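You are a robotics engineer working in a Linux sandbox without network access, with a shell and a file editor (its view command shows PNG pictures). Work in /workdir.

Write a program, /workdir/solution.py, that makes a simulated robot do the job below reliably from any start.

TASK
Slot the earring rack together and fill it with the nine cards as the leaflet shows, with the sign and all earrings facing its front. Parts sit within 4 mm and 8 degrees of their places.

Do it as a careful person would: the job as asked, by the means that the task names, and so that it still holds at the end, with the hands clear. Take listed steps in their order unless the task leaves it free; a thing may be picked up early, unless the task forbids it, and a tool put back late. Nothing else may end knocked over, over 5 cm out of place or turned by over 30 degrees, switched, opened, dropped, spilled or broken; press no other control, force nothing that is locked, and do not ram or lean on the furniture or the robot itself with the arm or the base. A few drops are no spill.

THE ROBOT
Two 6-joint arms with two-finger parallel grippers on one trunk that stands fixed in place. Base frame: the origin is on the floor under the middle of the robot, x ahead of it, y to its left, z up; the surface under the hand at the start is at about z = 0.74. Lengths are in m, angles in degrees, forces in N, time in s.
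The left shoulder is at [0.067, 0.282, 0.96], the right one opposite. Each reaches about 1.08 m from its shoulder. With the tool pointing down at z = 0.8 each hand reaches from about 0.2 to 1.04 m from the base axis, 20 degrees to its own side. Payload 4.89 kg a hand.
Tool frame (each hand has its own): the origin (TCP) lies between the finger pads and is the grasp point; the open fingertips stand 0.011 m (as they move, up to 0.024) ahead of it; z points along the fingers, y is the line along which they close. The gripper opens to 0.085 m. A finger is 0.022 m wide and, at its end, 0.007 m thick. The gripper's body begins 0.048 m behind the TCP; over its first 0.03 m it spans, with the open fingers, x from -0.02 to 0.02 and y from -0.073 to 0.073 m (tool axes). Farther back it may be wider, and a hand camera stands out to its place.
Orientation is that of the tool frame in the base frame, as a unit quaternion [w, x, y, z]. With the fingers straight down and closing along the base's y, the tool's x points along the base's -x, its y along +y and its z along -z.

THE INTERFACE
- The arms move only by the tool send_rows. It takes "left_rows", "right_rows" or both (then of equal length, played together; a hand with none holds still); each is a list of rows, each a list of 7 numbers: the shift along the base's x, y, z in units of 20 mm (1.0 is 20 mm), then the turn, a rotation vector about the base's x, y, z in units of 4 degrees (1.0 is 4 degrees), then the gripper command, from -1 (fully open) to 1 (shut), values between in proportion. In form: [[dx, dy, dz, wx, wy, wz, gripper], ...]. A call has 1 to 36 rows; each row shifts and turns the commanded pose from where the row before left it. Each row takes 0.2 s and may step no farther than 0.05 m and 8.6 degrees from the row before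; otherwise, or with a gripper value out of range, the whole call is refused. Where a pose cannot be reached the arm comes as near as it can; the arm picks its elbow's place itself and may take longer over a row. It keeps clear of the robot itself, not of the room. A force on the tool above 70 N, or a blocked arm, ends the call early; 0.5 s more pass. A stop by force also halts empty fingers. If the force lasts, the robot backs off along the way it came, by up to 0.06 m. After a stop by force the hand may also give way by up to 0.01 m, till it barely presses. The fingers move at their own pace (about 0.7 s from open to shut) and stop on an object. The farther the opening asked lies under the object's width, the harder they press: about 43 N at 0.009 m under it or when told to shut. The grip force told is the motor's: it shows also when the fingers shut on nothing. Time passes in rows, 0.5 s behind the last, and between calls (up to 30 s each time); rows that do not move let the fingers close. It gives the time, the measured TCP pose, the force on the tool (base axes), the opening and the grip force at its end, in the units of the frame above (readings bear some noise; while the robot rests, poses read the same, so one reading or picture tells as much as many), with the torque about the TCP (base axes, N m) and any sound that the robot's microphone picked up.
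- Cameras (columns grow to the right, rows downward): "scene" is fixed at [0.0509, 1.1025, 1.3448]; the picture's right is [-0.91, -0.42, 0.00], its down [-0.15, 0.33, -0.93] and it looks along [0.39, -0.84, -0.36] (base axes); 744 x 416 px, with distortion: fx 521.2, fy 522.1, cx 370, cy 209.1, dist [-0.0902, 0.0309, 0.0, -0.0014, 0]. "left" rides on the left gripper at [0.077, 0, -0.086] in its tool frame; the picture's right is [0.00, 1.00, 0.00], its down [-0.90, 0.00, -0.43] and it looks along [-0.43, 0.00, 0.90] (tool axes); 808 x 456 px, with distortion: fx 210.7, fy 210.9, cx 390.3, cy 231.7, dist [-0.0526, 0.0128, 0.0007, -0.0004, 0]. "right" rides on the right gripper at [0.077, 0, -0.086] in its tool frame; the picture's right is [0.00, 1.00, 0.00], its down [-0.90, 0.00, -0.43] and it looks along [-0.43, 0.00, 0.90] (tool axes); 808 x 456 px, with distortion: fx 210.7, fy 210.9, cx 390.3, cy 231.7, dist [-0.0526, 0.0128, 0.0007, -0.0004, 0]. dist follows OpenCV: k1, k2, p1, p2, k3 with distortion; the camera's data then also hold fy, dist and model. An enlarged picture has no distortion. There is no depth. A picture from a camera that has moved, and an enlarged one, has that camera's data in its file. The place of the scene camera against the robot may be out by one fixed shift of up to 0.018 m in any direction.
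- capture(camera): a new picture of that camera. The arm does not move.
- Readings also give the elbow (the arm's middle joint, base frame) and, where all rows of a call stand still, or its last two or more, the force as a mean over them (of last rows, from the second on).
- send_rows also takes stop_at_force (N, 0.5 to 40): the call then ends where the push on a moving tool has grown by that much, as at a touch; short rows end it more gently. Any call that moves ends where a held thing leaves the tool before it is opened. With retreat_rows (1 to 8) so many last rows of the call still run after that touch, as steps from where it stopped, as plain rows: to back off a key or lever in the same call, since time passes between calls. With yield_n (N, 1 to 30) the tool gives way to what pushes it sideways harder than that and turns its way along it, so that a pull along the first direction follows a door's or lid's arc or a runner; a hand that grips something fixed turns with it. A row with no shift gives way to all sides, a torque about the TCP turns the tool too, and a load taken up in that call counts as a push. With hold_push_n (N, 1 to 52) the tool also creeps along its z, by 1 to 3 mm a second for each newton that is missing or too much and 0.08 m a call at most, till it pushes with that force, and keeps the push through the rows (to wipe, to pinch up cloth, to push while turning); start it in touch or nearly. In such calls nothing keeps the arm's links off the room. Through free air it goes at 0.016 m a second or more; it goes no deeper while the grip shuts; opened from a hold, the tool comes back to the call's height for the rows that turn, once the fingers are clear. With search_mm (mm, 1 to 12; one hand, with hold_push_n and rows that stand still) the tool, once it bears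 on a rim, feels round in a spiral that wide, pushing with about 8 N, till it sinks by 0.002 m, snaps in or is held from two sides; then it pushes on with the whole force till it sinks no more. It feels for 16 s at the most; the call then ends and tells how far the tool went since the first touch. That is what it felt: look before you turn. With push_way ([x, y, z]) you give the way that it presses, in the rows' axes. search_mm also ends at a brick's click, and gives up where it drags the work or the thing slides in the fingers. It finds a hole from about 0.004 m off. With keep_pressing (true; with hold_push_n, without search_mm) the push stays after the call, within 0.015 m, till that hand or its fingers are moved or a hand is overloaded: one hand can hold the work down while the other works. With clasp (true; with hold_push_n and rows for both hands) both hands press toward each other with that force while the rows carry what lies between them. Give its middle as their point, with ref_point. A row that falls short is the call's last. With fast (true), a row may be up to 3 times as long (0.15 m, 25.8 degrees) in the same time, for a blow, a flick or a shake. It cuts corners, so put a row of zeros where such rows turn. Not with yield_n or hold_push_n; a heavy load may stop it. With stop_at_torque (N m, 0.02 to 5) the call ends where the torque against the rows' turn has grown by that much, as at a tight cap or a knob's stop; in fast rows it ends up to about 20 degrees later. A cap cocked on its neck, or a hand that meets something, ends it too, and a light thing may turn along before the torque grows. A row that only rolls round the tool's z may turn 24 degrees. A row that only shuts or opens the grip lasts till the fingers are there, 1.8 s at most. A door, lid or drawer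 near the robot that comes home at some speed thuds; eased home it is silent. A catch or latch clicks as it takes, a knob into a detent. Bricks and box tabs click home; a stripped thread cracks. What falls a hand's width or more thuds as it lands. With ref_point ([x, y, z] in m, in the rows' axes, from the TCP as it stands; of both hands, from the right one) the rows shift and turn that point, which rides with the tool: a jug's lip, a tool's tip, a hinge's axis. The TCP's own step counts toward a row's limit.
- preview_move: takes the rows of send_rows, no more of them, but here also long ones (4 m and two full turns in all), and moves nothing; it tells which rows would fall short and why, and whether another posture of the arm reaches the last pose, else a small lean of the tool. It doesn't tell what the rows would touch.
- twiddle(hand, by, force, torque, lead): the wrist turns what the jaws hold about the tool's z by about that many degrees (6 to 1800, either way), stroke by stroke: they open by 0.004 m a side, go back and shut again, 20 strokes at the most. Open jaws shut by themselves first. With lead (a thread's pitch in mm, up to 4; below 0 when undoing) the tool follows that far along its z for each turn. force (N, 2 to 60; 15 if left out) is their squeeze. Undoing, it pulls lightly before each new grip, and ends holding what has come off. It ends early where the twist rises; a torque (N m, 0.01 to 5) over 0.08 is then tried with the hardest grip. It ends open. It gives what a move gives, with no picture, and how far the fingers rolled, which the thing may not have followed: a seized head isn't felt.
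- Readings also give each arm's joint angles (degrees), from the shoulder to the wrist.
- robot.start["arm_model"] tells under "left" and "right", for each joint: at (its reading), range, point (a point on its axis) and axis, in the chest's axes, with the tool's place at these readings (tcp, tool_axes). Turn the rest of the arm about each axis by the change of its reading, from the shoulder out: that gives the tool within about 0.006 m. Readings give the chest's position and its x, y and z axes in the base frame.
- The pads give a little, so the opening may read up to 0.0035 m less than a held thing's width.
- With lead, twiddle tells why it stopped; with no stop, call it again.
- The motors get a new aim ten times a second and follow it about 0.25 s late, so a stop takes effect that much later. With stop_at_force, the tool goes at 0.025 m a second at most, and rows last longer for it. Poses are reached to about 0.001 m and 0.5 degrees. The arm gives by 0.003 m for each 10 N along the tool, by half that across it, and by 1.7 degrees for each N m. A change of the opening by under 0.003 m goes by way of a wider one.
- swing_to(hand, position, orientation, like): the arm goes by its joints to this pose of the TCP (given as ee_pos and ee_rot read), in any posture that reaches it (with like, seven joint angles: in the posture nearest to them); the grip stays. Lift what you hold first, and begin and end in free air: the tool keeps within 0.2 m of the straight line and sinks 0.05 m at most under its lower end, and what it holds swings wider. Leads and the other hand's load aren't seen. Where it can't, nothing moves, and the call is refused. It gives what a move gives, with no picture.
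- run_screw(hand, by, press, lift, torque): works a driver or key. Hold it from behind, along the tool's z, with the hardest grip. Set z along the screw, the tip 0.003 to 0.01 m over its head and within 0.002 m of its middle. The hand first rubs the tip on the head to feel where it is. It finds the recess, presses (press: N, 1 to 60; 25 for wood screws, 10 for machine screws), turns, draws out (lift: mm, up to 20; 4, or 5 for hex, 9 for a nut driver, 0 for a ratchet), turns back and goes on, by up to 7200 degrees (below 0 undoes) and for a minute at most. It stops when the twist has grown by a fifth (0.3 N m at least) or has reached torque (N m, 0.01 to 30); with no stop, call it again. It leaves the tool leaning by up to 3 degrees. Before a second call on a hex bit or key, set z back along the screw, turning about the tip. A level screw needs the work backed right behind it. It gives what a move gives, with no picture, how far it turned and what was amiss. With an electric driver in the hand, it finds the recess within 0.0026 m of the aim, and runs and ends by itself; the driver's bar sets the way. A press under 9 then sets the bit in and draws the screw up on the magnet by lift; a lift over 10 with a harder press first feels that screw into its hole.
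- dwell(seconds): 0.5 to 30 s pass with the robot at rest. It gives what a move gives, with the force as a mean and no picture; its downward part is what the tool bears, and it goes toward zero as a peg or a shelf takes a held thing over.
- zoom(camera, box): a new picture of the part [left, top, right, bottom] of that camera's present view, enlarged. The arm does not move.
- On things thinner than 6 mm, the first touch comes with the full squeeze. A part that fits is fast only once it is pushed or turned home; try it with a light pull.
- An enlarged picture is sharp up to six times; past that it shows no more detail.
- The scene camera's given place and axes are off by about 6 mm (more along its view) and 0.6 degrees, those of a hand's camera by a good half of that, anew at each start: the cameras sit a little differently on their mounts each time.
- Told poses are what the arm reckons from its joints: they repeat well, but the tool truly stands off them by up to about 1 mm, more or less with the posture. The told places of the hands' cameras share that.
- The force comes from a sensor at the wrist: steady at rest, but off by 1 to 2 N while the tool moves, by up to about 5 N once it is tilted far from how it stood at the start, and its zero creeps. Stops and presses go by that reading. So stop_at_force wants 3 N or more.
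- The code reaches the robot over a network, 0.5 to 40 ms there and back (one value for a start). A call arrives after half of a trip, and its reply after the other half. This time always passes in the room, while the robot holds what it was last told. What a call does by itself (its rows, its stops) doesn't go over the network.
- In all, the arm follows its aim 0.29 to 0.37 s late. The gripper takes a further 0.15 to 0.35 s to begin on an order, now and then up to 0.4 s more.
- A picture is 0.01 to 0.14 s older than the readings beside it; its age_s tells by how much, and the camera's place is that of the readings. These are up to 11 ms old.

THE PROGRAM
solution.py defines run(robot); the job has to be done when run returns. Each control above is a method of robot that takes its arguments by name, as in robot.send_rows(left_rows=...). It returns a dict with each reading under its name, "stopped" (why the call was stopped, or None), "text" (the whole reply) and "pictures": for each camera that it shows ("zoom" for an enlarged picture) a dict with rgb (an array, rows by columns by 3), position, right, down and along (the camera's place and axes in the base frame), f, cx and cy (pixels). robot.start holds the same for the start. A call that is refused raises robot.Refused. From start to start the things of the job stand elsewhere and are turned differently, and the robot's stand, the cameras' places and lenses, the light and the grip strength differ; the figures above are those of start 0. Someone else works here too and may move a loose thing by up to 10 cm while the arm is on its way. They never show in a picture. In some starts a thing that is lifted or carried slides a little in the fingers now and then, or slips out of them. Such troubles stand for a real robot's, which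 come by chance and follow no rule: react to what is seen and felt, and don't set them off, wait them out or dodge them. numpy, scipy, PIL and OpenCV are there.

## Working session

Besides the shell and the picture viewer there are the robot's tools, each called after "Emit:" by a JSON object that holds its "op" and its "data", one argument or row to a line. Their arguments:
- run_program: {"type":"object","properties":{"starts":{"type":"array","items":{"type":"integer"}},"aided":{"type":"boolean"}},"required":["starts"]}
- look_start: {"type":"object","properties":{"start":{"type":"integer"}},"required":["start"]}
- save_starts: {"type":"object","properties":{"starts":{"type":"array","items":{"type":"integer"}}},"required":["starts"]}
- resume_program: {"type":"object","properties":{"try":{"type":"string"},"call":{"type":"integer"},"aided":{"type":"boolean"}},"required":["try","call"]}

Start 0 reads:
time: 0.0
left_ee_pos: [0.6158, 0.3133, 1.0847]
left_ee_rot: [0.0, 0.0, 1.0, -0.001]
left_ft_force: [0.0, 0.0, 0.0]
left_wrist_torque: [0.0, 0.0, 0.0]
left_gripper_width: 0.0853
left_grasp_force: 0.0
left_joint angles: [-2.9, 8.3, 0.0, 89.6, 97.9, 89.9, -2.9]
left_elbow: [0.1212, 0.416, 1.3809]
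right_ee_pos: [0.5721, -0.2746, 0.985]
right_ee_rot: [0.0, 0.0, 1.0, 0.0]
right_ft_force: [0.0, 0.0, 0.0]
right_wrist_torque: [0.0, 0.0, 0.0]
right_gripper_width: 0.0853
right_grasp_force: 0.0
right_joint angles: [1.3, 7.4, 0.0, 105.8, 113.2, 90.0, 1.3]
right_elbow: [0.115, -0.4121, 1.381]
chest position: [-0.0002, 0.0001, 0.96]
chest axes: [[1.0, -0.0002, 0.0], [0.0002, 1.0, 0.0], [0.0, 0.0, 1.0]]
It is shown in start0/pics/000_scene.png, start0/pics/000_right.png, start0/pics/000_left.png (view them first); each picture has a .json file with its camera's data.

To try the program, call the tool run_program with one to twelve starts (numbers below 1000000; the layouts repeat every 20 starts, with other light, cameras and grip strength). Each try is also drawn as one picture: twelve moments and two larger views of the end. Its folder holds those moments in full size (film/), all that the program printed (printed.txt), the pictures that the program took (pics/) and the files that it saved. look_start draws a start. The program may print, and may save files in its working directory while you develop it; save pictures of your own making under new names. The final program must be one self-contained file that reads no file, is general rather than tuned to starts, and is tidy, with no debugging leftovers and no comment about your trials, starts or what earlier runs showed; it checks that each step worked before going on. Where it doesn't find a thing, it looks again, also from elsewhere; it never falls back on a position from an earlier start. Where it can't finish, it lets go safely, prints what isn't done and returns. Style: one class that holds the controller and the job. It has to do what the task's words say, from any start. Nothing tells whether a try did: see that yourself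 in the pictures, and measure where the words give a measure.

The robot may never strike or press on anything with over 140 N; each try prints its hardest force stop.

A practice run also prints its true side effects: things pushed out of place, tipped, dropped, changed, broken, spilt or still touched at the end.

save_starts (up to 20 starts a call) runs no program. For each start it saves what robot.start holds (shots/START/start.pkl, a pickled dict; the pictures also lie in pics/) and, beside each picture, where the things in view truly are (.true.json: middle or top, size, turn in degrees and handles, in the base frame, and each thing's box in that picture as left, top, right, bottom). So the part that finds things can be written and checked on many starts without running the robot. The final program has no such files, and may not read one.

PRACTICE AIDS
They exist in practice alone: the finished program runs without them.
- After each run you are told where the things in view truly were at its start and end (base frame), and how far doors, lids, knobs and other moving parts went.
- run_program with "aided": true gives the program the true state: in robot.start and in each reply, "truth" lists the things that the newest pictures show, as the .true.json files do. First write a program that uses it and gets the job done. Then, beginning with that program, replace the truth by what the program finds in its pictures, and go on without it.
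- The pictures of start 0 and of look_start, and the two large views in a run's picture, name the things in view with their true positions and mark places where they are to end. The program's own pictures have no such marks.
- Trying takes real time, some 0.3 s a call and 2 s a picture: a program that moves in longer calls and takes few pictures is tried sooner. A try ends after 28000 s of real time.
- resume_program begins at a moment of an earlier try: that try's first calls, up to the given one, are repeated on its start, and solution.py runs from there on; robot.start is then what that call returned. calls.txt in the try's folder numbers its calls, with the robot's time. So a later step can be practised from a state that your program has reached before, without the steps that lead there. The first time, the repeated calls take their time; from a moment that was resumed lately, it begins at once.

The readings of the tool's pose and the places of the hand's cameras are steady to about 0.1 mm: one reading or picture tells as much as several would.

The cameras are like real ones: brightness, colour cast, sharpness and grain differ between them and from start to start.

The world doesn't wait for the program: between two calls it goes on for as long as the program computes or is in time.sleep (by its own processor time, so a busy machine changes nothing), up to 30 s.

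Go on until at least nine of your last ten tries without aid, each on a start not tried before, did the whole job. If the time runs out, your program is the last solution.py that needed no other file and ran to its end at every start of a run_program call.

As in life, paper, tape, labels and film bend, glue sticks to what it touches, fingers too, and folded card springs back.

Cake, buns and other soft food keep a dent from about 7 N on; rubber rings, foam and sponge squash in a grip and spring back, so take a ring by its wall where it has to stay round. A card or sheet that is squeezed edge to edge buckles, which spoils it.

```bash
cd /workdir; ls -laR . | head -50; for f in start0/pics/*.json; do echo $f; cat $f; echo; done; nproc; free -g; python3 -c "import cv2, scipy, numpy; print(cv2.__version__, scipy.__version__, numpy.__version__)"
```

```text
.:
total 16
drwxr-xr-x  4 agent agent 4096 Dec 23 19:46 .
drwxr-xr-x 22 root  root  4096 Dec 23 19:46 ..
drwxr-xr-x  2 agent agent 4096 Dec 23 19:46 pics
drwxr-xr-x  3 agent agent 4096 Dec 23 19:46 start0

./pics:
total 8
drwxr-xr-x 2 agent agent 4096 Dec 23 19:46 .
drwxr-xr-x 4 agent agent 4096 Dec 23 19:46 ..

./start0:
total 12
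drwxr-xr-x 3 agent agent 4096 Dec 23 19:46 .
drwxr-xr-x 4 agent agent 4096 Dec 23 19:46 ..
drwxr-xr-x 2 agent agent 4096 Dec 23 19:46 pics

./start0/pics:
total 1484
drwxr-xr-x 2 agent agent   4096 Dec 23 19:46 .
drwxr-xr-x 3 agent agent   4096 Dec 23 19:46 ..
-rw-r--r-- 1 agent agent    276 Jan  1  1970 000_left.json
-rw-r--r-- 1 agent agent 455764 Jan  1  1970 000_left.png
-rw-r--r-- 1 agent agent    277 Jan  1  1970 000_right.json
-rw-r--r-- 1 agent agent 557504 Jan  1  1970 000_right.png
-rw-r--r-- 1 agent agent    275 Jan  1  1970 000_scene.json
-rw-r--r-- 1 agent agent 478818 Jan  1  1970 000_scene.png
start0/pics/000_left.json
{"position": [0.5393, 0.3138, 1.1704], "right": [0.0024, 1.0, -0.0024], "down": [0.9031, -0.0012, 0.4295], "along": [0.4295, -0.0032, -0.9031], "f": 210.7, "cx": 390.3, "cy": 231.7, "fy": 210.9, "dist": [-0.0526, 0.0128, 0.0007, -0.0004, 0], "model": "radial", "age_s": 0.033}
start0/pics/000_right.json
{"position": [0.4963, -0.2737, 1.0717], "right": [0.0026, 1.0, -0.0005], "down": [0.9031, -0.0021, 0.4293], "along": [0.4293, -0.0016, -0.9031], "f": 210.7, "cx": 390.3, "cy": 231.7, "fy": 210.9, "dist": [-0.0526, 0.0128, 0.0007, -0.0004, 0], "model": "radial", "age_s": 0.041}
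start0/pics/000_scene.json
{"position": [0.0509, 1.1025, 1.3448], "right": [-0.9059, -0.4235, 0.0], "down": [-0.1542, 0.3299, -0.9314], "along": [0.3944, -0.8437, -0.3641], "f": 521.2, "cx": 370.0, "cy": 209.1, "fy": 522.1, "dist": [-0.0902, 0.0309, 0.0, -0.0014, 0], "model": "radial", "age_s": 0.028}
2
               total        used        free      shared  buff/cache   available
Mem:               3           0           3           0           0           3
Swap:              0           0           0
4.12.0 1.16.1 2.3.5
```

View /workdir/start0/pics/000_scene.png

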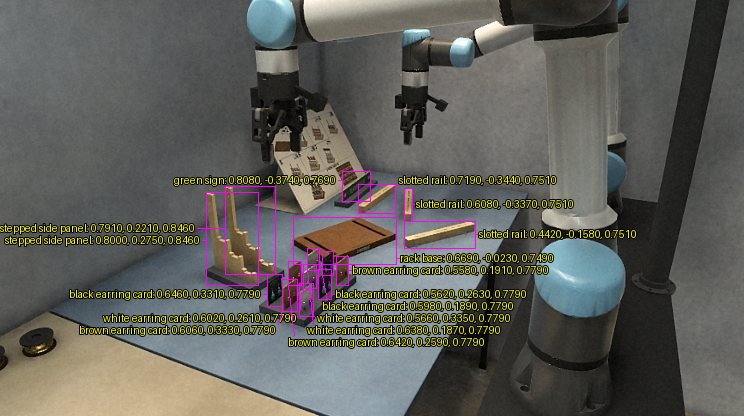

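View /workdir/start0/pics/000_right.png

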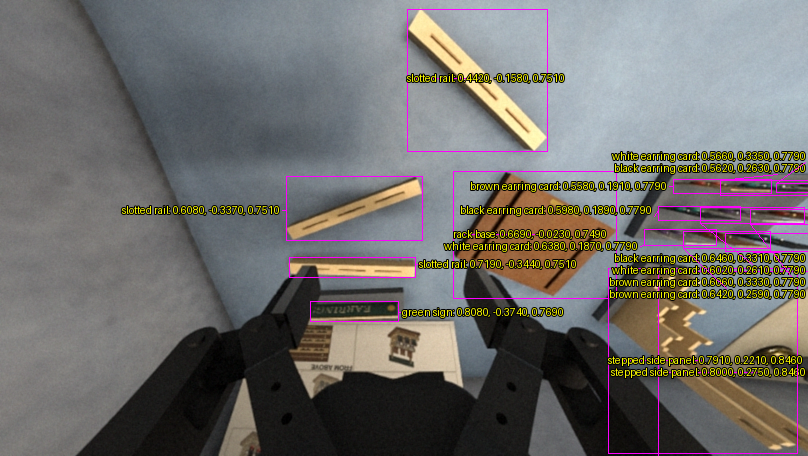

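View /workdir/start0/pics/000_left.png

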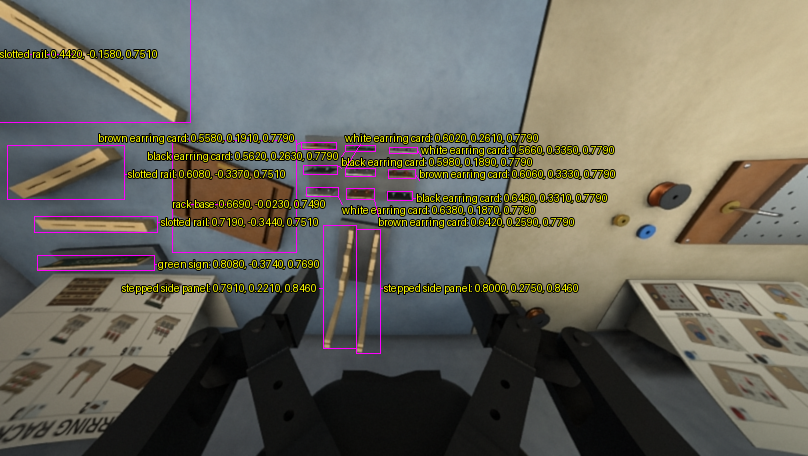

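Emit:
{"op": "save_starts", "data": {
  "starts": [0,1,2,3,4,5,6,7,8,9,10,11,12,13,14,15,16,17,18,19]
}}

```text
shots/0: start.pkl, pics/000_scene.true.json, pics/000_right.true.json, pics/000_left.true.json
shots/1: start.pkl, pics/000_scene.true.json, pics/000_right.true.json, pics/000_left.true.json
shots/2: start.pkl, pics/000_scene.true.json, pics/000_right.true.json, pics/000_left.true.json
shots/3: start.pkl, pics/000_scene.true.json, pics/000_right.true.json, pics/000_left.true.json
shots/4: start.pkl, pics/000_scene.true.json, pics/000_right.true.json, pics/000_left.true.json
shots/5: start.pkl, pics/000_scene.true.json, pics/000_right.true.json, pics/000_left.true.json
shots/6: start.pkl, pics/000_scene.true.json, pics/000_right.true.json, pics/000_left.true.json
shots/7: start.pkl, pics/000_scene.true.json, pics/000_right.true.json, pics/000_left.true.json
shots/8: start.pkl, pics/000_scene.true.json, pics/000_right.true.json, pics/000_left.true.json
shots/9: start.pkl, pics/000_scene.true.json, pics/000_right.true.json, pics/000_left.true.json
shots/10: start.pkl, pics/000_scene.true.json, pics/000_right.true.json, pics/000_left.true.json
shots/11: start.pkl, pics/000_scene.true.json, pics/000_right.true.json, pics/000_left.true.json
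shots/12: start.pkl, pics/000_scene.true.json, pics/000_right.true.json, pics/000_left.true.json
shots/13: start.pkl, pics/000_scene.true.json, pics/000_right.true.json, pics/000_left.true.json
shots/14: start.pkl, pics/000_scene.true.json, pics/000_right.true.json, pics/000_left.true.json
shots/15: start.pkl, pics/000_scene.true.json, pics/000_right.true.json, pics/000_left.true.json
shots/16: start.pkl, pics/000_scene.true.json, pics/000_right.true.json, pics/000_left.true.json
shots/17: start.pkl, pics/000_scene.true.json, pics/000_right.true.json, pics/000_left.true.json
shots/18: start.pkl, pics/000_scene.true.json, pics/000_right.true.json, pics/000_left.true.json
shots/19: start.pkl, pics/000_scene.true.json, pics/000_right.true.json, pics/000_left.true.json
```

Emit:
{"op": "look_start", "data": {
  "start": 1
}}

```text
time: 0.0
left_ee_pos: [0.6505, 0.1306, 1.0074]
left_ee_rot: [-0.001, 0.001, 1.0, 0.0]
left_ft_force: [0.0, 0.0, 0.0]
left_wrist_torque: [0.0, 0.0, 0.0]
left_gripper_width: 0.0852
left_grasp_force: 0.1
left_joint angles: [14.3, 22.9, 0.0, 82.1, 105.0, 90.0, 14.3]
left_elbow: [0.219, 0.372, 1.3509]
right_ee_pos: [0.5515, -0.2795, 1.0486]
right_ee_rot: [0.0, 0.0, 1.0, 0.0]
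right_ft_force: [0.0, 0.0, 0.0]
right_wrist_torque: [0.0, 0.0, 0.0]
right_gripper_width: 0.0852
right_grasp_force: 0.1
right_joint angles: [0.8, 1.7, 0.0, 102.1, 103.8, 90.0, 0.8]
right_elbow: [0.0729, -0.413, 1.385]
chest position: [-0.0, -0.0, 0.96]
chest axes: [[1.0, -0.0002, 0.0], [0.0002, 1.0, 0.0], [0.0, 0.0, 1.0]]
pictures: runs/002_start1/pics/000_scene.png, runs/002_start1/pics/000_right.png, runs/002_start1/pics/000_left.png
```

```bash
cd /workdir; ls -R shots/0 runs; cat shots/0/pics/000_scene.true.json; echo; python3 -c "
import pickle
s=pickle.load(open('shots/0/start.pkl','rb'))
for k,v in s.items():
    if k!='pictures': print(k,':',v)
for c,p in s['pictures'].items():
    print(c,{k:(v if k!='rgb' else v.shape) for k,v in p.items()})
"
```

```text
runs:
002_start1

runs/002_start1:
pics

runs/002_start1/pics:
000_left.json
000_left.png
000_right.json
000_right.png
000_scene.json
000_scene.png

shots/0:
pics
start.pkl

shots/0/pics:
000_left.json
000_left.png
000_left.true.json
000_right.json
000_right.png
000_right.true.json
000_scene.json
000_scene.png
000_scene.true.json
{"time_s": 0.0, "things": [{"name": "rack base", "centre": [0.669, -0.023, 0.749], "size": [0.23, 0.16, 0.018], "yaw": -114.0, "tilt": 0, "foot_top_z": [0.74, 0.758], "box": [293, 217, 396, 264]}, {"name": "stepped side panel", "centre": [0.8, 0.275, 0.846], "size": [0.009, 0.14, 0.2], "yaw": -100.0, "tilt": 0, "foot_top_z": [0.746, 0.946], "box": [206, 192, 258, 285]}, {"name": "stepped side panel", "centre": [0.791, 0.221, 0.846], "size": [0.009, 0.14, 0.2], "yaw": -100.0, "tilt": 0, "foot_top_z": [0.746, 0.946], "box": [225, 186, 275, 274]}, {"name": "slotted rail", "centre": [0.442, -0.158, 0.751], "size": [0.224, 0.022, 0.023], "yaw": 54.0, "tilt": 0, "foot_top_z": [0.74, 0.763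], "box": [404, 221, 475, 248]}, {"name": "black earring card", "centre": [0.562, 0.263, 0.779], "size": [0.045, 0.006, 0.064], "yaw": -93.0, "tilt": 2, "foot_top_z": [0.747, 0.811], "box": [318, 269, 331, 299]}, {"name": "black earring card", "centre": [0.598, 0.189, 0.779], "size": [0.045, 0.006, 0.064], "yaw": -93.0, "tilt": 2, "foot_top_z": [0.747, 0.811], "box": [322, 251, 333, 275]}, {"name": "black earring card", "centre": [0.646, 0.331, 0.779], "size": [0.045, 0.006, 0.064], "yaw": -93.0, "tilt": 2, "foot_top_z": [0.747, 0.811], "box": [267, 274, 282, 306]}, {"name": "slotted rail", "centre": [0.608, -0.337, 0.751], "size": [0.224, 0.022, 0.023], "yaw": -70.0, "tilt": 0, "foot_top_z": [0.74, 0.763], "box": [404, 188, 412, 221]}, {"name": "white earring card", "centre": [0.566, 0.335, 0.779], "size": [0.045, 0.006, 0.064], "yaw": -93.0, "tilt": 2, "foot_top_z": [0.747, 0.811], "box": [299, 283, 313, 316]}, {"name": "white earring card", "centre": [0.602, 0.261, 0.779], "size": [0.045, 0.006, 0.064], "yaw": -93.0, "tilt": 2, "foot_top_z": [0.747, 0.811], "box": [303, 264, 316, 288]}, {"name": "white earring card", "centre": [0.638, 0.187, 0.779], "size": [0.045, 0.006, 0.064], "yaw": -93.0, "tilt": 2, "foot_top_z": [0.747, 0.811], "box": [307, 248, 319, 270]}, {"name": "slotted rail", "centre": [0.719, -0.344, 0.751], "size": [0.224, 0.022, 0.023], "yaw": -92.0, "tilt": 0, "foot_top_z": [0.74, 0.763], "box": [358, 184, 395, 213]}, {"name": "brown earring card", "centre": [0.558, 0.191, 0.779], "size": [0.045, 0.006, 0.064], "yaw": -93.0, "tilt": 2, "foot_top_z": [0.747, 0.811], "box": [336, 256, 348, 285]}, {"name": "brown earring card", "centre": [0.606, 0.333, 0.779], "size": [0.045, 0.006, 0.064], "yaw": -93.0, "tilt": 2, "foot_top_z": [0.747, 0.811], "box": [282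, 279, 297, 311]}, {"name": "brown earring card", "centre": [0.642, 0.259, 0.779], "size": [0.045, 0.006, 0.064], "yaw": -93.0, "tilt": 2, "foot_top_z": [0.747, 0.811], "box": [288, 261, 301, 285]}, {"name": "green sign", "centre": [0.808, -0.374, 0.769], "size": [0.224, 0.004, 0.046], "yaw": -87.0, "tilt": 0, "foot_top_z": [0.746, 0.792], "box": [342, 171, 370, 201]}]}
stopped : None
text : time: 0.0
left_ee_pos: [0.6158, 0.3133, 1.0847]
left_ee_rot: [0.0, 0.0, 1.0, -0.001]
left_ft_force: [0.0, 0.0, 0.0]
left_wrist_torque: [0.0, 0.0, 0.0]
left_gripper_width: 0.0853
left_grasp_force: 0.0
left_joint angles: [-2.9, 8.3, 0.0, 89.6, 97.9, 89.9, -2.9]
left_elbow: [0.1212, 0.416, 1.3809]
right_ee_pos: [0.5721, -0.2746, 0.985]
right_ee_rot: [0.0, 0.0, 1.0, 0.0]
right_ft_force: [0.0, 0.0, 0.0]
right_wrist_torque: [0.0, 0.0, 0.0]
right_gripper_width: 0.0853
right_grasp_force: 0.0
right_joint angles: [1.3, 7.4, 0.0, 105.8, 113.2, 90.0, 1.3]
right_elbow: [0.115, -0.4121, 1.381]
chest position: [-0.0002, 0.0001, 0.96]
chest axes: [[1.0, -0.0002, 0.0], [0.0002, 1.0, 0.0], [0.0, 0.0, 1.0]]
time : 0.0
left_ee_pos : [0.6158, 0.3133, 1.0847]
left_ee_rot : [0.0, 0.0, 1.0, -0.001]
left_ft_force : [0.0, 0.0, 0.0]
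left_wrist_torque : [0.0, 0.0, 0.0]
left_gripper_width : 0.0853
left_grasp_force : 0.0
left_joint angles : [-2.9, 8.3, 0.0, 89.6, 97.9, 89.9, -2.9]
left_elbow : [0.1212, 0.416, 1.3809]
right_ee_pos : [0.5721, -0.2746, 0.985]
right_ee_rot : [0.0, 0.0, 1.0, 0.0]
right_ft_force : [0.0, 0.0, 0.0]
right_wrist_torque : [0.0, 0.0, 0.0]
right_gripper_width : 0.0853
right_grasp_force : 0.0
right_joint angles : [1.3, 7.4, 0.0, 105.8, 113.2, 90.0, 1.3]
right_elbow : [0.115, -0.4121, 1.381]
chest position : [-0.0002, 0.0001, 0.96]
chest axes : [[1.0, -0.0002, 0.0], [0.0002, 1.0, 0.0], [0.0, 0.0, 1.0]]
arm_model : {'left': {'at': [-2.91, 8.25, 0.0, 89.64, 97.91, 89.87, -2.89], 'range': [[-170.0, 170.0], [-95.0, 112.0], [0.0, 0.0], [2.0, 164.0], [-66.0, 273.0], [-170.0, 170.0], [-175.0, 175.0]], 'point': [[0.06, 0.42, 0.0], [0.067, 0.2822, 0.0], [0.067, 0.2822, 0.0], [0.1213, 0.4161, 0.4206], [0.5091, 0.4358, 0.3668], [0.5155, 0.309, 0.3668], [0.6154, 0.3138, 0.2668]], 'axis': [[0.0, 0.0, -1.0], [-0.0507, 0.9987, 0.0], [0.0, 0.0, 0.0], [-0.0507, 0.9987, 0.0], [0.0507, -0.9987, 0.0], [0.9987, 0.0507, 0.0003], [-0.0004, 0.0023, 1.0]], 'slides': [False, False, False, False, False, False, False], 'tcp': [0.6155, 0.3135, 0.1248], 'tool_axes': [[-1.0, -0.0003, -0.0004], [-0.0003, 1.0, -0.0023], [0.0004, -0.0023, -1.0]]}, 'right': {'at': [1.29, 7.43, 0.0, 105.77, 113.21, 90.01, 1.28], 'range': [[-170.0, 170.0], [-95.0, 112.0], [0.0, 0.0], [2.0, 164.0], [-66.0, 273.0], [-170.0, 170.0], [-175.0, 175.0]], 'point': [[0.06, -0.42, 0.0], [0.0569, -0.282, 0.0], [0.0569, -0.282, 0.0], [0.1148, -0.4118, 0.4214], [0.475, -0.4037, 0.267], [0.4721, -0.2767, 0.267], [0.5721, -0.2745, 0.167]], 'axis': [[0.0, 0.0, 1.0], [-0.0224, 0.9997, 0.0], [0.0, 0.0, 0.0], [-0.0224, 0.9997, 0.0], [0.0224, -0.9997, 0.0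], [-0.9997, -0.0224, -0.0001], [0.0001, -0.0001, -1.0]], 'slides': [False, False, False, False, False, False, False], 'tcp': [0.5722, -0.2745, 0.025], 'tool_axes': [[-1.0, 0.0, -0.0001], [0.0, 1.0, -0.0001], [0.0001, -0.0001, -1.0]]}}
scene {'position': array([0.0509, 1.1025, 1.3448]), 'right': array([-0.9059, -0.4235,  0.    ]), 'down': array([-0.1542,  0.3299, -0.9314]), 'along': array([ 0.3944, -0.8437, -0.3641]), 'f': 521.2, 'cx': 370.0, 'cy': 209.1, 'fy': 522.1, 'dist': array([-0.0902,  0.0309,  0.    , -0.0014,  0.    ]), 'model': 'radial', 'age_s': 0.028, 'rgb': (416, 744, 3)}
right {'position': array([ 0.4963, -0.2737,  1.0717]), 'right': array([ 2.6e-03,  1.0e+00, -5.0e-04]), 'down': array([ 0.9031, -0.0021,  0.4293]), 'along': array([ 0.4293, -0.0016, -0.9031]), 'f': 210.7, 'cx': 390.3, 'cy': 231.7, 'fy': 210.9, 'dist': array([-0.0526,  0.0128,  0.0007, -0.0004,  0.    ]), 'model': 'radial', 'age_s': 0.041, 'rgb': (456, 808, 3)}
left {'position': array([0.5393, 0.3138, 1.1704]), 'right': array([ 0.0024,  1.    , -0.0024]), 'down': array([ 0.9031, -0.0012,  0.4295]), 'along': array([ 0.4295, -0.0032, -0.9031]), 'f': 210.7, 'cx': 390.3, 'cy': 231.7, 'fy': 210.9, 'dist': array([-0.0526,  0.0128,  0.0007, -0.0004,  0.    ]), 'model': 'radial', 'age_s': 0.033, 'rgb': (456, 808, 3)}
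```

View /workdir/runs/002_start1/pics/000_scene.png

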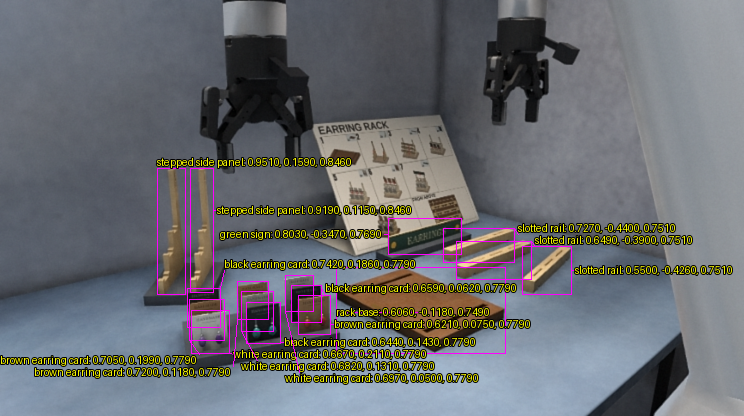

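```bash
cd /workdir; mkdir -p tools view; cat > tools/overview.py <<'E'
import pickle, json, numpy as np, cv2
for i in range(20):
    s=pickle.load(open(f'shots/{i}/start.pkl','rb'))
    T={}
    for c in ('scene','left','right'):
        for t in json.load(open(f'shots/{i}/pics/000_{c}.true.json'))['things']:
            T[(t['name'],tuple(t['centre']))]=t
    print('== start',i,'L',s['left_ee_pos'],'R',s['right_ee_pos'],'scene',s['pictures']['scene']['position'],s['pictures']['scene']['f'],s['pictures']['scene']['rgb'].shape, s['pictures']['left']['f'],s['pictures']['right']['f'],s['pictures']['left']['rgb'].shape,'chest',s['chest position'])
    for k,t in sorted(T.items()):
        if 'card' in t['name']: continue
        print('   ',t['name'],t['centre'],t['size'],t['yaw'],t['tilt'])
    print('    cards',[(t['name'][:2],t['centre'][:2],t['yaw']) for k,t in sorted(T.items()) if 'card' in t['name']])
for c in ('scene','left','right'):
  for j in range(2):
    ims=[]
    for i in range(j*10,j*10+10):
        s=pickle.load(open(f'shots/{i}/start.pkl','rb'))
        im=cv2.resize(s['pictures'][c]['rgb'][:,:,::-1],(640,360),interpolation=cv2.INTER_AREA).copy()
        cv2.putText(im,str(i),(5,25),0,0.8,(0,255,255),2)
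        ims.append(im)
    ims+= [np.zeros_like(ims[0])]*2
    cv2.imwrite(f'view/{c}{j}.jpg',np.vstack([np.hstack(ims[k:k+3]) for k in range(0,12,3)]))
E
python3 tools/overview.py
```

```text
== start 0 L [0.6158, 0.3133, 1.0847] R [0.5721, -0.2746, 0.985] scene [0.0509 1.1025 1.3448] 521.2 (416, 744, 3) 210.7 210.7 (456, 808, 3) chest [-0.0002, 0.0001, 0.96]
    green sign [0.808, -0.374, 0.769] [0.224, 0.004, 0.046] -87.0 0
    rack base [0.669, -0.023, 0.749] [0.23, 0.16, 0.018] -114.0 0
    slotted rail [0.442, -0.158, 0.751] [0.224, 0.022, 0.023] 54.0 0
    slotted rail [0.608, -0.337, 0.751] [0.224, 0.022, 0.023] -70.0 0
    slotted rail [0.719, -0.344, 0.751] [0.224, 0.022, 0.023] -92.0 0
    stepped side panel [0.791, 0.221, 0.846] [0.009, 0.14, 0.2] -100.0 0
    stepped side panel [0.8, 0.275, 0.846] [0.009, 0.14, 0.2] -100.0 0
    cards [('bl', [0.562, 0.263], -93.0), ('bl', [0.598, 0.189], -93.0), ('bl', [0.646, 0.331], -93.0), ('br', [0.558, 0.191], -93.0), ('br', [0.606, 0.333], -93.0), ('br', [0.642, 0.259], -93.0), ('wh', [0.566, 0.335], -93.0), ('wh', [0.602, 0.261], -93.0), ('wh', [0.638, 0.187], -93.0)]
== start 1 L [0.6505, 0.1306, 1.0074] R [0.5515, -0.2795, 1.0486] scene [0.0501 0.4671 1.1214] 521.2 (416, 744, 3) 210.7 210.7 (456, 808, 3) chest [-0.0, -0.0, 0.96]
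    green sign [0.803, -0.347, 0.769] [0.224, 0.004, 0.046] -90.0 0
    rack base [0.606, -0.118, 0.749] [0.23, 0.16, 0.018] 179.0 0
    slotted rail [0.55, -0.426, 0.751] [0.224, 0.022, 0.023] -77.0 0
    slotted rail [0.649, -0.39, 0.751] [0.224, 0.022, 0.023] -90.0 0
    slotted rail [0.727, -0.44, 0.751] [0.224, 0.022, 0.023] -90.0 0
    stepped side panel [0.919, 0.115, 0.846] [0.009, 0.14, 0.2] -125.0 0
    stepped side panel [0.951, 0.159, 0.846] [0.009, 0.14, 0.2] -125.0 0
    cards [('bl', [0.644, 0.143], -108.0), ('bl', [0.659, 0.062], -108.0), ('bl', [0.742, 0.186], -108.0), ('br', [0.621, 0.075], -108.0), ('br', [0.705, 0.199], -108.0), ('br', [0.72, 0.118], -108.0), ('wh', [0.667, 0.211], -108.0), ('wh', [0.682, 0.131], -108.0), ('wh', [0.697, 0.05], -108.0)]
== start 2 L [0.6406, 0.2578, 0.9839] R [0.496, -0.261, 1.0517] scene [0.0354 0.9672 1.1672] 521.2 (416, 744, 3) 210.7 210.7 (456, 808, 3) chest [-0.0001, -0.0001, 0.9599]
    green sign [0.814, -0.414, 0.769] [0.224, 0.004, 0.046] -89.0 0
    rack base [0.607, -0.076, 0.749] [0.23, 0.16, 0.018] 93.0 0
    slotted rail [0.475, -0.304, 0.751] [0.224, 0.022, 0.023] -13.0 0
    slotted rail [0.63, -0.399, 0.751] [0.224, 0.022, 0.023] -85.0 0
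    slotted rail [0.689, -0.48, 0.751] [0.224, 0.022, 0.023] -91.0 0
    stepped side panel [0.829, 0.169, 0.846] [0.009, 0.14, 0.2] -109.0 0
    stepped side panel [0.847, 0.22, 0.846] [0.009, 0.14, 0.2] -109.0 0
    cards [('bl', [0.511, 0.189], -91.0), ('bl', [0.55, 0.117], -91.0), ('bl', [0.592, 0.26], -91.0), ('br', [0.51, 0.117], -91.0), ('br', [0.552, 0.261], -91.0), ('br', [0.591, 0.188], -91.0), ('wh', [0.512, 0.261], -91.0), ('wh', [0.551, 0.189], -91.0), ('wh', [0.59, 0.116], -91.0)]
== start 3 L [0.6751, 0.3174, 1.0555] R [0.5241, -0.2008, 0.9864] scene [0.0958 0.7117 1.2291] 521.2 (416, 744, 3) 210.7 210.7 (456, 808, 3) chest [0.0, -0.0, 0.9601]
    green sign [0.699, -0.375, 0.769] [0.224, 0.004, 0.046] -79.0 0
    rack base [0.649, -0.04, 0.749] [0.23, 0.16, 0.018] 102.0 0
    slotted rail [0.345, -0.136, 0.751] [0.224, 0.022, 0.023] -64.0 0
    slotted rail [0.516, -0.36, 0.751] [0.224, 0.022, 0.023] -95.0 0
    slotted rail [0.605, -0.3, 0.751] [0.224, 0.022, 0.023] -101.0 0
    stepped side panel [0.745, 0.233, 0.846] [0.009, 0.14, 0.2] -87.0 0
    stepped side panel [0.748, 0.179, 0.846] [0.009, 0.14, 0.2] -87.0 0
    cards [('bl', [0.397, 0.128], -72.0), ('bl', [0.45, 0.221], -72.0), ('bl', [0.457, 0.072], -72.0), ('br', [0.412, 0.209], -72.0), ('br', [0.419, 0.059], -72.0), ('br', [0.473, 0.153], -72.0), ('wh', [0.374, 0.196], -72.0), ('wh', [0.435, 0.14], -72.0), ('wh', [0.495, 0.085], -72.0)]
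== start 4 L [0.541, 0.1482, 1.0876] R [0.5005, -0.3673, 1.0452] scene [0.0632 0.9455 1.163 ] 521.2 (416, 744, 3) 210.7 210.7 (456, 808, 3) chest [0.0002, -0.0001, 0.96]
    green sign [0.7, -0.387, 0.769] [0.224, 0.004, 0.046] -80.0 0
    rack base [0.618, -0.118, 0.749] [0.23, 0.16, 0.018] 12.0 0
    slotted rail [0.398, -0.229, 0.751] [0.224, 0.022, 0.023] -120.0 0
    slotted rail [0.47, -0.489, 0.751] [0.224, 0.022, 0.023] -51.0 0
    slotted rail [0.585, -0.386, 0.751] [0.224, 0.022, 0.023] -90.0 0
    stepped side panel [0.824, 0.063, 0.846] [0.009, 0.14, 0.2] -97.0 0
    stepped side panel [0.831, 0.117, 0.846] [0.009, 0.14, 0.2] -97.0 0
    cards [('bl', [0.463, 0.081], -119.0), ('bl', [0.463, 0.164], -119.0), ('bl', [0.568, 0.188], -119.0), ('br', [0.428, 0.101], -119.0), ('br', [0.533, 0.125], -119.0), ('br', [0.533, 0.207], -119.0), ('wh', [0.498, 0.062], -119.0), ('wh', [0.498, 0.144], -119.0), ('wh', [0.498, 0.227], -119.0)]
== start 5 L [0.5623, 0.2576, 1.0342] R [0.659, -0.1465, 1.0026] scene [0.105  0.7619 1.1188] 521.2 (416, 744, 3) 210.7 210.7 (456, 808, 3) chest [0.0002, 0.0001, 0.9599]
    green sign [0.698, -0.214, 0.769] [0.224, 0.004, 0.046] -81.0 0
    rack base [0.483, 0.022, 0.749] [0.23, 0.16, 0.018] -39.0 0
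    slotted rail [0.435, -0.278, 0.751] [0.224, 0.022, 0.023] -73.0 0
    slotted rail [0.551, -0.277, 0.751] [0.224, 0.022, 0.023] -106.0 0
    slotted rail [0.622, -0.272, 0.751] [0.224, 0.022, 0.023] -90.0 0
    stepped side panel [0.826, 0.145, 0.846] [0.009, 0.14, 0.2] -113.0 0
    stepped side panel [0.847, 0.195, 0.846] [0.009, 0.14, 0.2] -113.0 0
    cards [('bl', [0.491, 0.287], -71.0), ('bl', [0.543, 0.382], -71.0), ('bl', [0.552, 0.232], -71.0), ('br', [0.506, 0.369], -71.0), ('br', [0.515, 0.219], -71.0), ('br', [0.567, 0.314], -71.0), ('wh', [0.468, 0.355], -71.0), ('wh', [0.529, 0.3], -71.0), ('wh', [0.59, 0.245], -71.0)]
== start 6 L [0.6632, 0.3277, 1.0754] R [0.5266, -0.1932, 1.0531] scene [0.1592 0.7512 1.1857] 521.2 (416, 744, 3) 210.7 210.7 (456, 808, 3) chest [0.0, -0.0001, 0.96]
    green sign [0.777, -0.145, 0.769] [0.224, 0.004, 0.046] -91.0 0
    rack base [0.575, 0.014, 0.749] [0.23, 0.16, 0.018] 52.0 0
    slotted rail [0.516, -0.295, 0.751] [0.224, 0.022, 0.023] 107.0 0
    slotted rail [0.627, -0.272, 0.751] [0.224, 0.022, 0.023] -93.0 0
    slotted rail [0.695, -0.274, 0.751] [0.224, 0.022, 0.023] -94.0 0
    stepped side panel [0.791, 0.259, 0.846] [0.009, 0.14, 0.2] -84.0 0
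    stepped side panel [0.797, 0.205, 0.846] [0.009, 0.14, 0.2] -84.0 0
    cards [('bl', [0.507, 0.303], -110.0), ('bl', [0.519, 0.222], -110.0), ('bl', [0.607, 0.343], -110.0), ('br', [0.482, 0.236], -110.0), ('br', [0.569, 0.357], -110.0), ('br', [0.582, 0.276], -110.0), ('wh', [0.531, 0.371], -110.0), ('wh', [0.544, 0.29], -110.0), ('wh', [0.557, 0.208], -110.0)]
== start 7 L [0.6263, 0.2491, 1.0066] R [0.6188, -0.4003, 1.0423] scene [0.2236 0.635  1.0569] 521.2 (416, 744, 3) 210.7 210.7 (456, 808, 3) chest [0.0, 0.0001, 0.9599]
    green sign [0.86, -0.409, 0.769] [0.224, 0.004, 0.046] -88.0 0
    rack base [0.731, -0.059, 0.749] [0.23, 0.16, 0.018] 10.0 0
    slotted rail [0.509, -0.265, 0.751] [0.224, 0.022, 0.023] 83.0 0
    slotted rail [0.649, -0.461, 0.751] [0.224, 0.022, 0.023] 84.0 0
    slotted rail [0.787, -0.314, 0.751] [0.224, 0.022, 0.023] -86.0 0
    stepped side panel [0.969, 0.136, 0.846] [0.009, 0.14, 0.2] -53.0 0
    stepped side panel [1.002, 0.093, 0.846] [0.009, 0.14, 0.2] -53.0 0
    cards [('bl', [0.596, 0.227], -117.0), ('bl', [0.599, 0.144], -117.0), ('bl', [0.7, 0.254], -117.0), ('br', [0.563, 0.163], -117.0), ('br', [0.664, 0.273], -117.0), ('br', [0.667, 0.19], -117.0), ('wh', [0.629, 0.291], -117.0), ('wh', [0.632, 0.209], -117.0), ('wh', [0.634, 0.126], -117.0)]
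== start 8 L [0.54, 0.1491, 1.0505] R [0.589, -0.2513, 1.03] scene [0.3269 0.739  1.0522] 521.2 (416, 744, 3) 210.7 210.7 (456, 808, 3) chest [-0.0002, -0.0001, 0.96]
    green sign [0.798, -0.404, 0.769] [0.224, 0.004, 0.046] -84.0 0
    rack base [0.662, -0.071, 0.749] [0.23, 0.16, 0.018] 102.0 0
    slotted rail [0.47, -0.258, 0.751] [0.224, 0.022, 0.023] 67.0 0
    slotted rail [0.615, -0.352, 0.751] [0.224, 0.022, 0.023] -70.0 0
    slotted rail [0.718, -0.367, 0.751] [0.224, 0.022, 0.023] -84.0 0
    stepped side panel [0.908, 0.114, 0.846] [0.009, 0.14, 0.2] -56.0 0
    stepped side panel [0.937, 0.069, 0.846] [0.009, 0.14, 0.2] -56.0 0
    cards [('bl', [0.592, 0.233], -114.0), ('bl', [0.6, 0.151], -114.0), ('bl', [0.695, 0.266], -114.0), ('br', [0.563, 0.167], -114.0), ('br', [0.658, 0.282], -114.0), ('br', [0.665, 0.2], -114.0), ('wh', [0.621, 0.299], -114.0), ('wh', [0.629, 0.217], -114.0), ('wh', [0.636, 0.135], -114.0)]
== start 9 L [0.712, 0.2709, 1.0106] R [0.6125, -0.2222, 1.0192] scene [0.2541 0.7864 1.1695] 521.2 (416, 744, 3) 210.7 210.7 (456, 808, 3) chest [-0.0001, 0.0001, 0.9599]
    green sign [0.819, -0.238, 0.769] [0.224, 0.004, 0.046] -91.0 0
    rack base [0.484, -0.057, 0.749] [0.23, 0.16, 0.018] 98.0 0
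    slotted rail [0.467, -0.312, 0.751] [0.224, 0.022, 0.023] -109.0 0
    slotted rail [0.662, -0.227, 0.751] [0.224, 0.022, 0.023] -82.0 0
    slotted rail [0.719, -0.221, 0.751] [0.224, 0.022, 0.023] -92.0 0
    stepped side panel [0.872, 0.286, 0.846] [0.009, 0.14, 0.2] -83.0 0
    stepped side panel [0.878, 0.232, 0.846] [0.009, 0.14, 0.2] -83.0 0
    cards [('bl', [0.661, 0.288], -82.0), ('bl', [0.71, 0.222], -82.0), ('bl', [0.731, 0.37], -82.0), ('br', [0.671, 0.217], -82.0), ('br', [0.691, 0.365], -82.0), ('br', [0.74, 0.299], -82.0), ('wh', [0.651, 0.36], -82.0), ('wh', [0.701, 0.294], -82.0), ('wh', [0.75, 0.228], -82.0)]
== start 10 L [0.6773, 0.4175, 1.0842] R [0.5214, -0.2039, 1.0874] scene [0.2207 0.8152 1.265 ] 478.7 (416, 744, 3) 210.7 210.7 (456, 808, 3) chest [0.0002, -0.0001, 0.9599]
    green sign [0.681, -0.285, 0.769] [0.224, 0.004, 0.046] -77.0 0
    rack base [0.412, -0.017, 0.749] [0.23, 0.16, 0.018] -79.0 0
    slotted rail [0.453, -0.342, 0.751] [0.224, 0.022, 0.023] -78.0 0
    slotted rail [0.59, -0.31, 0.751] [0.224, 0.022, 0.023] -84.0 0
    slotted rail [0.723, 0.047, 0.751] [0.224, 0.022, 0.023] 76.0 0
    stepped side panel [0.69, 0.298, 0.846] [0.009, 0.14, 0.2] -122.0 0
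    stepped side panel [0.718, 0.344, 0.846] [0.009, 0.14, 0.2] -122.0 0
    cards [('bl', [0.462, 0.331], -104.0), ('bl', [0.484, 0.252], -104.0), ('bl', [0.557, 0.382], -104.0), ('br', [0.445, 0.261], -104.0), ('br', [0.518, 0.392], -104.0), ('br', [0.54, 0.312], -104.0), ('wh', [0.479, 0.401], -104.0), ('wh', [0.501, 0.322], -104.0), ('wh', [0.523, 0.243], -104.0)]
== start 11 L [0.6514, 0.2261, 1.0482] R [0.6115, -0.2588, 0.9892] scene [0.0471 0.7601 1.1349] 521.2 (416, 744, 3) 210.7 210.7 (456, 808, 3) chest [0.0001, -0.0002, 0.96]
    green sign [0.698, -0.335, 0.769] [0.224, 0.004, 0.046] -80.0 0
    rack base [0.567, -0.029, 0.749] [0.23, 0.16, 0.018] 23.0 0
    slotted rail [0.367, -0.328, 0.751] [0.224, 0.022, 0.023] -51.0 0
    slotted rail [0.509, -0.316, 0.751] [0.224, 0.022, 0.023] -73.0 0
    slotted rail [0.594, -0.285, 0.751] [0.224, 0.022, 0.023] -83.0 0
    stepped side panel [0.735, 0.307, 0.846] [0.009, 0.14, 0.2] -87.0 0
    stepped side panel [0.738, 0.253, 0.846] [0.009, 0.14, 0.2] -87.0 0
    cards [('bl', [0.383, 0.229], -87.0), ('bl', [0.426, 0.159], -87.0), ('bl', [0.459, 0.305], -87.0), ('br', [0.386, 0.157], -87.0), ('br', [0.419, 0.303], -87.0), ('br', [0.463, 0.233], -87.0), ('wh', [0.379, 0.301], -87.0), ('wh', [0.423, 0.231], -87.0), ('wh', [0.466, 0.161], -87.0)]
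== start 12 L [0.6654, 0.1802, 1.035] R [0.6603, -0.3798, 1.04] scene [0.2884 0.7304 1.3036] 521.2 (416, 744, 3) 210.7 210.7 (456, 808, 3) chest [-0.0, -0.0001, 0.96]
    green sign [0.808, -0.402, 0.769] [0.224, 0.004, 0.046] -104.0 0
    rack base [0.723, -0.046, 0.749] [0.23, 0.16, 0.018] 14.0 0
    slotted rail [0.473, -0.398, 0.751] [0.224, 0.022, 0.023] -45.0 0
    slotted rail [0.493, -0.142, 0.751] [0.224, 0.022, 0.023] -71.0 0
    slotted rail [0.652, -0.337, 0.751] [0.224, 0.022, 0.023] -90.0 0
    stepped side panel [0.822, 0.162, 0.846] [0.009, 0.14, 0.2] -113.0 0
    stepped side panel [0.843, 0.212, 0.846] [0.009, 0.14, 0.2] -113.0 0
    cards [('bl', [0.566, 0.219], -91.0), ('bl', [0.604, 0.146], -91.0), ('bl', [0.647, 0.289], -91.0), ('br', [0.564, 0.147], -91.0), ('br', [0.607, 0.29], -91.0), ('br', [0.646, 0.217], -91.0), ('wh', [0.567, 0.291], -91.0), ('wh', [0.606, 0.218], -91.0), ('wh', [0.644, 0.145], -91.0)]
== start 13 L [0.7023, 0.2889, 1.031] R [0.6414, -0.2377, 1.0623] scene [0.2043 0.7938 1.1365] 521.2 (416, 744, 3) 210.7 210.7 (456, 808, 3) chest [-0.0, 0.0, 0.9601]
    green sign [0.805, -0.322, 0.769] [0.224, 0.004, 0.046] -89.0 0
    rack base [0.684, -0.013, 0.749] [0.23, 0.16, 0.018] -14.0 0
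    slotted rail [0.475, -0.246, 0.751] [0.224, 0.022, 0.023] -113.0 0
    slotted rail [0.592, -0.285, 0.751] [0.224, 0.022, 0.023] -89.0 0
    slotted rail [0.701, -0.287, 0.751] [0.224, 0.022, 0.023] -102.0 0
    stepped side panel [0.865, 0.174, 0.846] [0.009, 0.14, 0.2] -118.0 0
    stepped side panel [0.89, 0.222, 0.846] [0.009, 0.14, 0.2] -118.0 0
    cards [('bl', [0.623, 0.288], -117.0), ('bl', [0.625, 0.206], -117.0), ('bl', [0.727, 0.316], -117.0), ('br', [0.59, 0.224], -117.0), ('br', [0.691, 0.334], -117.0), ('br', [0.694, 0.252], -117.0), ('wh', [0.655, 0.352], -117.0), ('wh', [0.658, 0.27], -117.0), ('wh', [0.661, 0.188], -117.0)]
== start 14 L [0.3914, 0.6096, 0.9869] R [0.6336, -0.3024, 1.0238] scene [ 0.0096 -0.0078  1.4887] 288.8 (416, 744, 3) 210.7 210.7 (456, 808, 3) chest [-0.0001, -0.0, 0.9601]
    green sign [0.867, -0.24, 0.769] [0.224, 0.004, 0.046] -88.0 0
    rack base [0.533, -0.066, 0.749] [0.23, 0.16, 0.018] 156.0 0
    slotted rail [0.598, -0.332, 0.751] [0.224, 0.022, 0.023] 77.0 0
    slotted rail [0.716, -0.365, 0.751] [0.224, 0.022, 0.023] -85.0 0
    slotted rail [0.773, -0.338, 0.751] [0.224, 0.022, 0.023] -92.0 0
    stepped side panel [0.978, 0.166, 0.846] [0.009, 0.14, 0.2] -111.0 0
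    stepped side panel [0.998, 0.217, 0.846] [0.009, 0.14, 0.2] -111.0 0
    cards [('bl', [0.736, 0.218], -109.0), ('bl', [0.751, 0.137], -109.0), ('bl', [0.835, 0.261], -109.0), ('br', [0.713, 0.15], -109.0), ('br', [0.797, 0.274], -109.0), ('br', [0.812, 0.193], -109.0), ('wh', [0.759, 0.287], -109.0), ('wh', [0.774, 0.206], -109.0), ('wh', [0.789, 0.125], -109.0)]
== start 15 L [0.5879, 0.3003, 1.0583] R [0.6992, -0.3533, 0.9808] scene [0.2921 0.6849 1.1794] 480.3 (416, 744, 3) 210.7 210.7 (456, 808, 3) chest [-0.0, 0.0001, 0.96]
    green sign [0.793, -0.297, 0.769] [0.224, 0.004, 0.046] -91.0 0
    rack base [0.661, -0.029, 0.749] [0.23, 0.16, 0.018] -167.0 0
    slotted rail [0.551, -0.31, 0.751] [0.224, 0.022, 0.023] -121.0 0
    slotted rail [0.669, -0.363, 0.751] [0.224, 0.022, 0.023] -90.0 0
    slotted rail [0.717, -0.274, 0.751] [0.224, 0.022, 0.023] -89.0 0
    stepped side panel [0.887, 0.127, 0.846] [0.009, 0.14, 0.2] -124.0 0
    stepped side panel [0.917, 0.171, 0.846] [0.009, 0.14, 0.2] -124.0 0
    cards [('bl', [0.537, 0.223], -79.0), ('bl', [0.59, 0.16], -79.0), ('bl', [0.602, 0.309], -79.0), ('br', [0.55, 0.153], -79.0), ('br', [0.563, 0.302], -79.0), ('br', [0.616, 0.238], -79.0), ('wh', [0.524, 0.294], -79.0), ('wh', [0.576, 0.231], -79.0), ('wh', [0.629, 0.167], -79.0)]
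== start 16 L [0.5663, 0.3022, 1.0694] R [0.5666, -0.2045, 1.0288] scene [0.0158 0.6895 1.2265] 521.2 (416, 744, 3) 210.7 210.7 (456, 808, 3) chest [-0.0001, 0.0, 0.9599]
    green sign [0.78, -0.304, 0.769] [0.224, 0.004, 0.046] -91.0 0
    rack base [0.58, 0.023, 0.749] [0.23, 0.16, 0.018] 18.0 0
    slotted rail [0.481, -0.269, 0.751] [0.224, 0.022, 0.023] 65.0 0
    slotted rail [0.654, -0.244, 0.751] [0.224, 0.022, 0.023] -78.0 0
    slotted rail [0.719, -0.254, 0.751] [0.224, 0.022, 0.023] -90.0 0
    stepped side panel [0.794, 0.279, 0.846] [0.009, 0.14, 0.2] -66.0 0
    stepped side panel [0.816, 0.229, 0.846] [0.009, 0.14, 0.2] -66.0 0
    cards [('bl', [0.538, 0.341], -118.0), ('bl', [0.539, 0.258], -118.0), ('bl', [0.643, 0.366], -118.0), ('br', [0.504, 0.278], -118.0), ('br', [0.607, 0.385], -118.0), ('br', [0.608, 0.303], -118.0), ('wh', [0.572, 0.404], -118.0), ('wh', [0.573, 0.322], -118.0), ('wh', [0.574, 0.239], -118.0)]
== start 17 L [0.5536, 0.3073, 1.0572] R [0.5227, -0.2017, 1.0569] scene [0.0488 0.6428 1.1888] 521.2 (416, 744, 3) 210.7 210.7 (456, 808, 3) chest [0.0, -0.0001, 0.9599]
    green sign [0.758, -0.309, 0.769] [0.224, 0.004, 0.046] -89.0 0
    rack base [0.639, -0.022, 0.749] [0.23, 0.16, 0.018] 176.0 0
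    slotted rail [0.519, -0.296, 0.751] [0.224, 0.022, 0.023] -88.0 0
    slotted rail [0.585, -0.297, 0.751] [0.224, 0.022, 0.023] 85.0 0
    slotted rail [0.666, -0.309, 0.751] [0.224, 0.022, 0.023] -105.0 0
    stepped side panel [0.815, 0.18, 0.846] [0.009, 0.14, 0.2] -89.0 0
    stepped side panel [0.816, 0.126, 0.846] [0.009, 0.14, 0.2] -89.0 0
    cards [('bl', [0.563, 0.238], -79.0), ('bl', [0.615, 0.175], -79.0), ('bl', [0.628, 0.324], -79.0), ('br', [0.576, 0.168], -79.0), ('br', [0.589, 0.316], -79.0), ('br', [0.641, 0.253], -79.0), ('wh', [0.55, 0.309], -79.0), ('wh', [0.602, 0.246], -79.0), ('wh', [0.655, 0.182], -79.0)]
== start 18 L [0.6895, 0.3514, 1.0204] R [0.5802, -0.1463, 1.0431] scene [0.0151 0.6879 1.2333] 507.4 (416, 744, 3) 210.7 210.7 (456, 808, 3) chest [0.0002, -0.0001, 0.96]
    green sign [0.708, -0.311, 0.769] [0.224, 0.004, 0.046] -90.0 0
    rack base [0.587, 0.012, 0.749] [0.23, 0.16, 0.018] 38.0 0
    slotted rail [0.403, -0.207, 0.751] [0.224, 0.022, 0.023] -166.0 0
    slotted rail [0.479, -0.378, 0.751] [0.224, 0.022, 0.023] 44.0 0
    slotted rail [0.6, -0.29, 0.751] [0.224, 0.022, 0.023] -88.0 0
    stepped side panel [0.696, 0.369, 0.846] [0.009, 0.14, 0.2] -58.0 0
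    stepped side panel [0.725, 0.323, 0.846] [0.009, 0.14, 0.2] -58.0 0
    cards [('bl', [0.418, 0.289], -70.0), ('bl', [0.469, 0.384], -70.0), ('bl', [0.48, 0.235], -70.0), ('br', [0.431, 0.371], -70.0), ('br', [0.443, 0.222], -70.0), ('br', [0.493, 0.317], -70.0), ('wh', [0.394, 0.357], -70.0), ('wh', [0.456, 0.303], -70.0), ('wh', [0.518, 0.249], -70.0)]
== start 19 L [0.5749, 0.3624, 0.9869] R [0.5943, -0.208, 1.0374] scene [0.2351 0.86   1.1348] 521.2 (416, 744, 3) 210.7 210.7 (456, 808, 3) chest [0.0, -0.0, 0.96]
    green sign [0.76, -0.288, 0.769] [0.224, 0.004, 0.046] -79.0 0
    rack base [0.649, 0.034, 0.749] [0.23, 0.16, 0.018] -22.0 0
    slotted rail [0.432, -0.204, 0.751] [0.224, 0.022, 0.023] -92.0 0
    slotted rail [0.565, -0.289, 0.751] [0.224, 0.022, 0.023] -62.0 0
    slotted rail [0.665, -0.247, 0.751] [0.224, 0.022, 0.023] -88.0 0
    stepped side panel [0.821, 0.291, 0.846] [0.009, 0.14, 0.2] -77.0 0
    stepped side panel [0.833, 0.239, 0.846] [0.009, 0.14, 0.2] -77.0 0
    cards [('bl', [0.549, 0.3], -85.0), ('bl', [0.595, 0.232], -85.0), ('bl', [0.623, 0.379], -85.0), ('br', [0.555, 0.229], -85.0), ('br', [0.583, 0.375], -85.0), ('br', [0.629, 0.307], -85.0), ('wh', [0.543, 0.372], -85.0), ('wh', [0.589, 0.304], -85.0), ('wh', [0.634, 0.235], -85.0)]
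```

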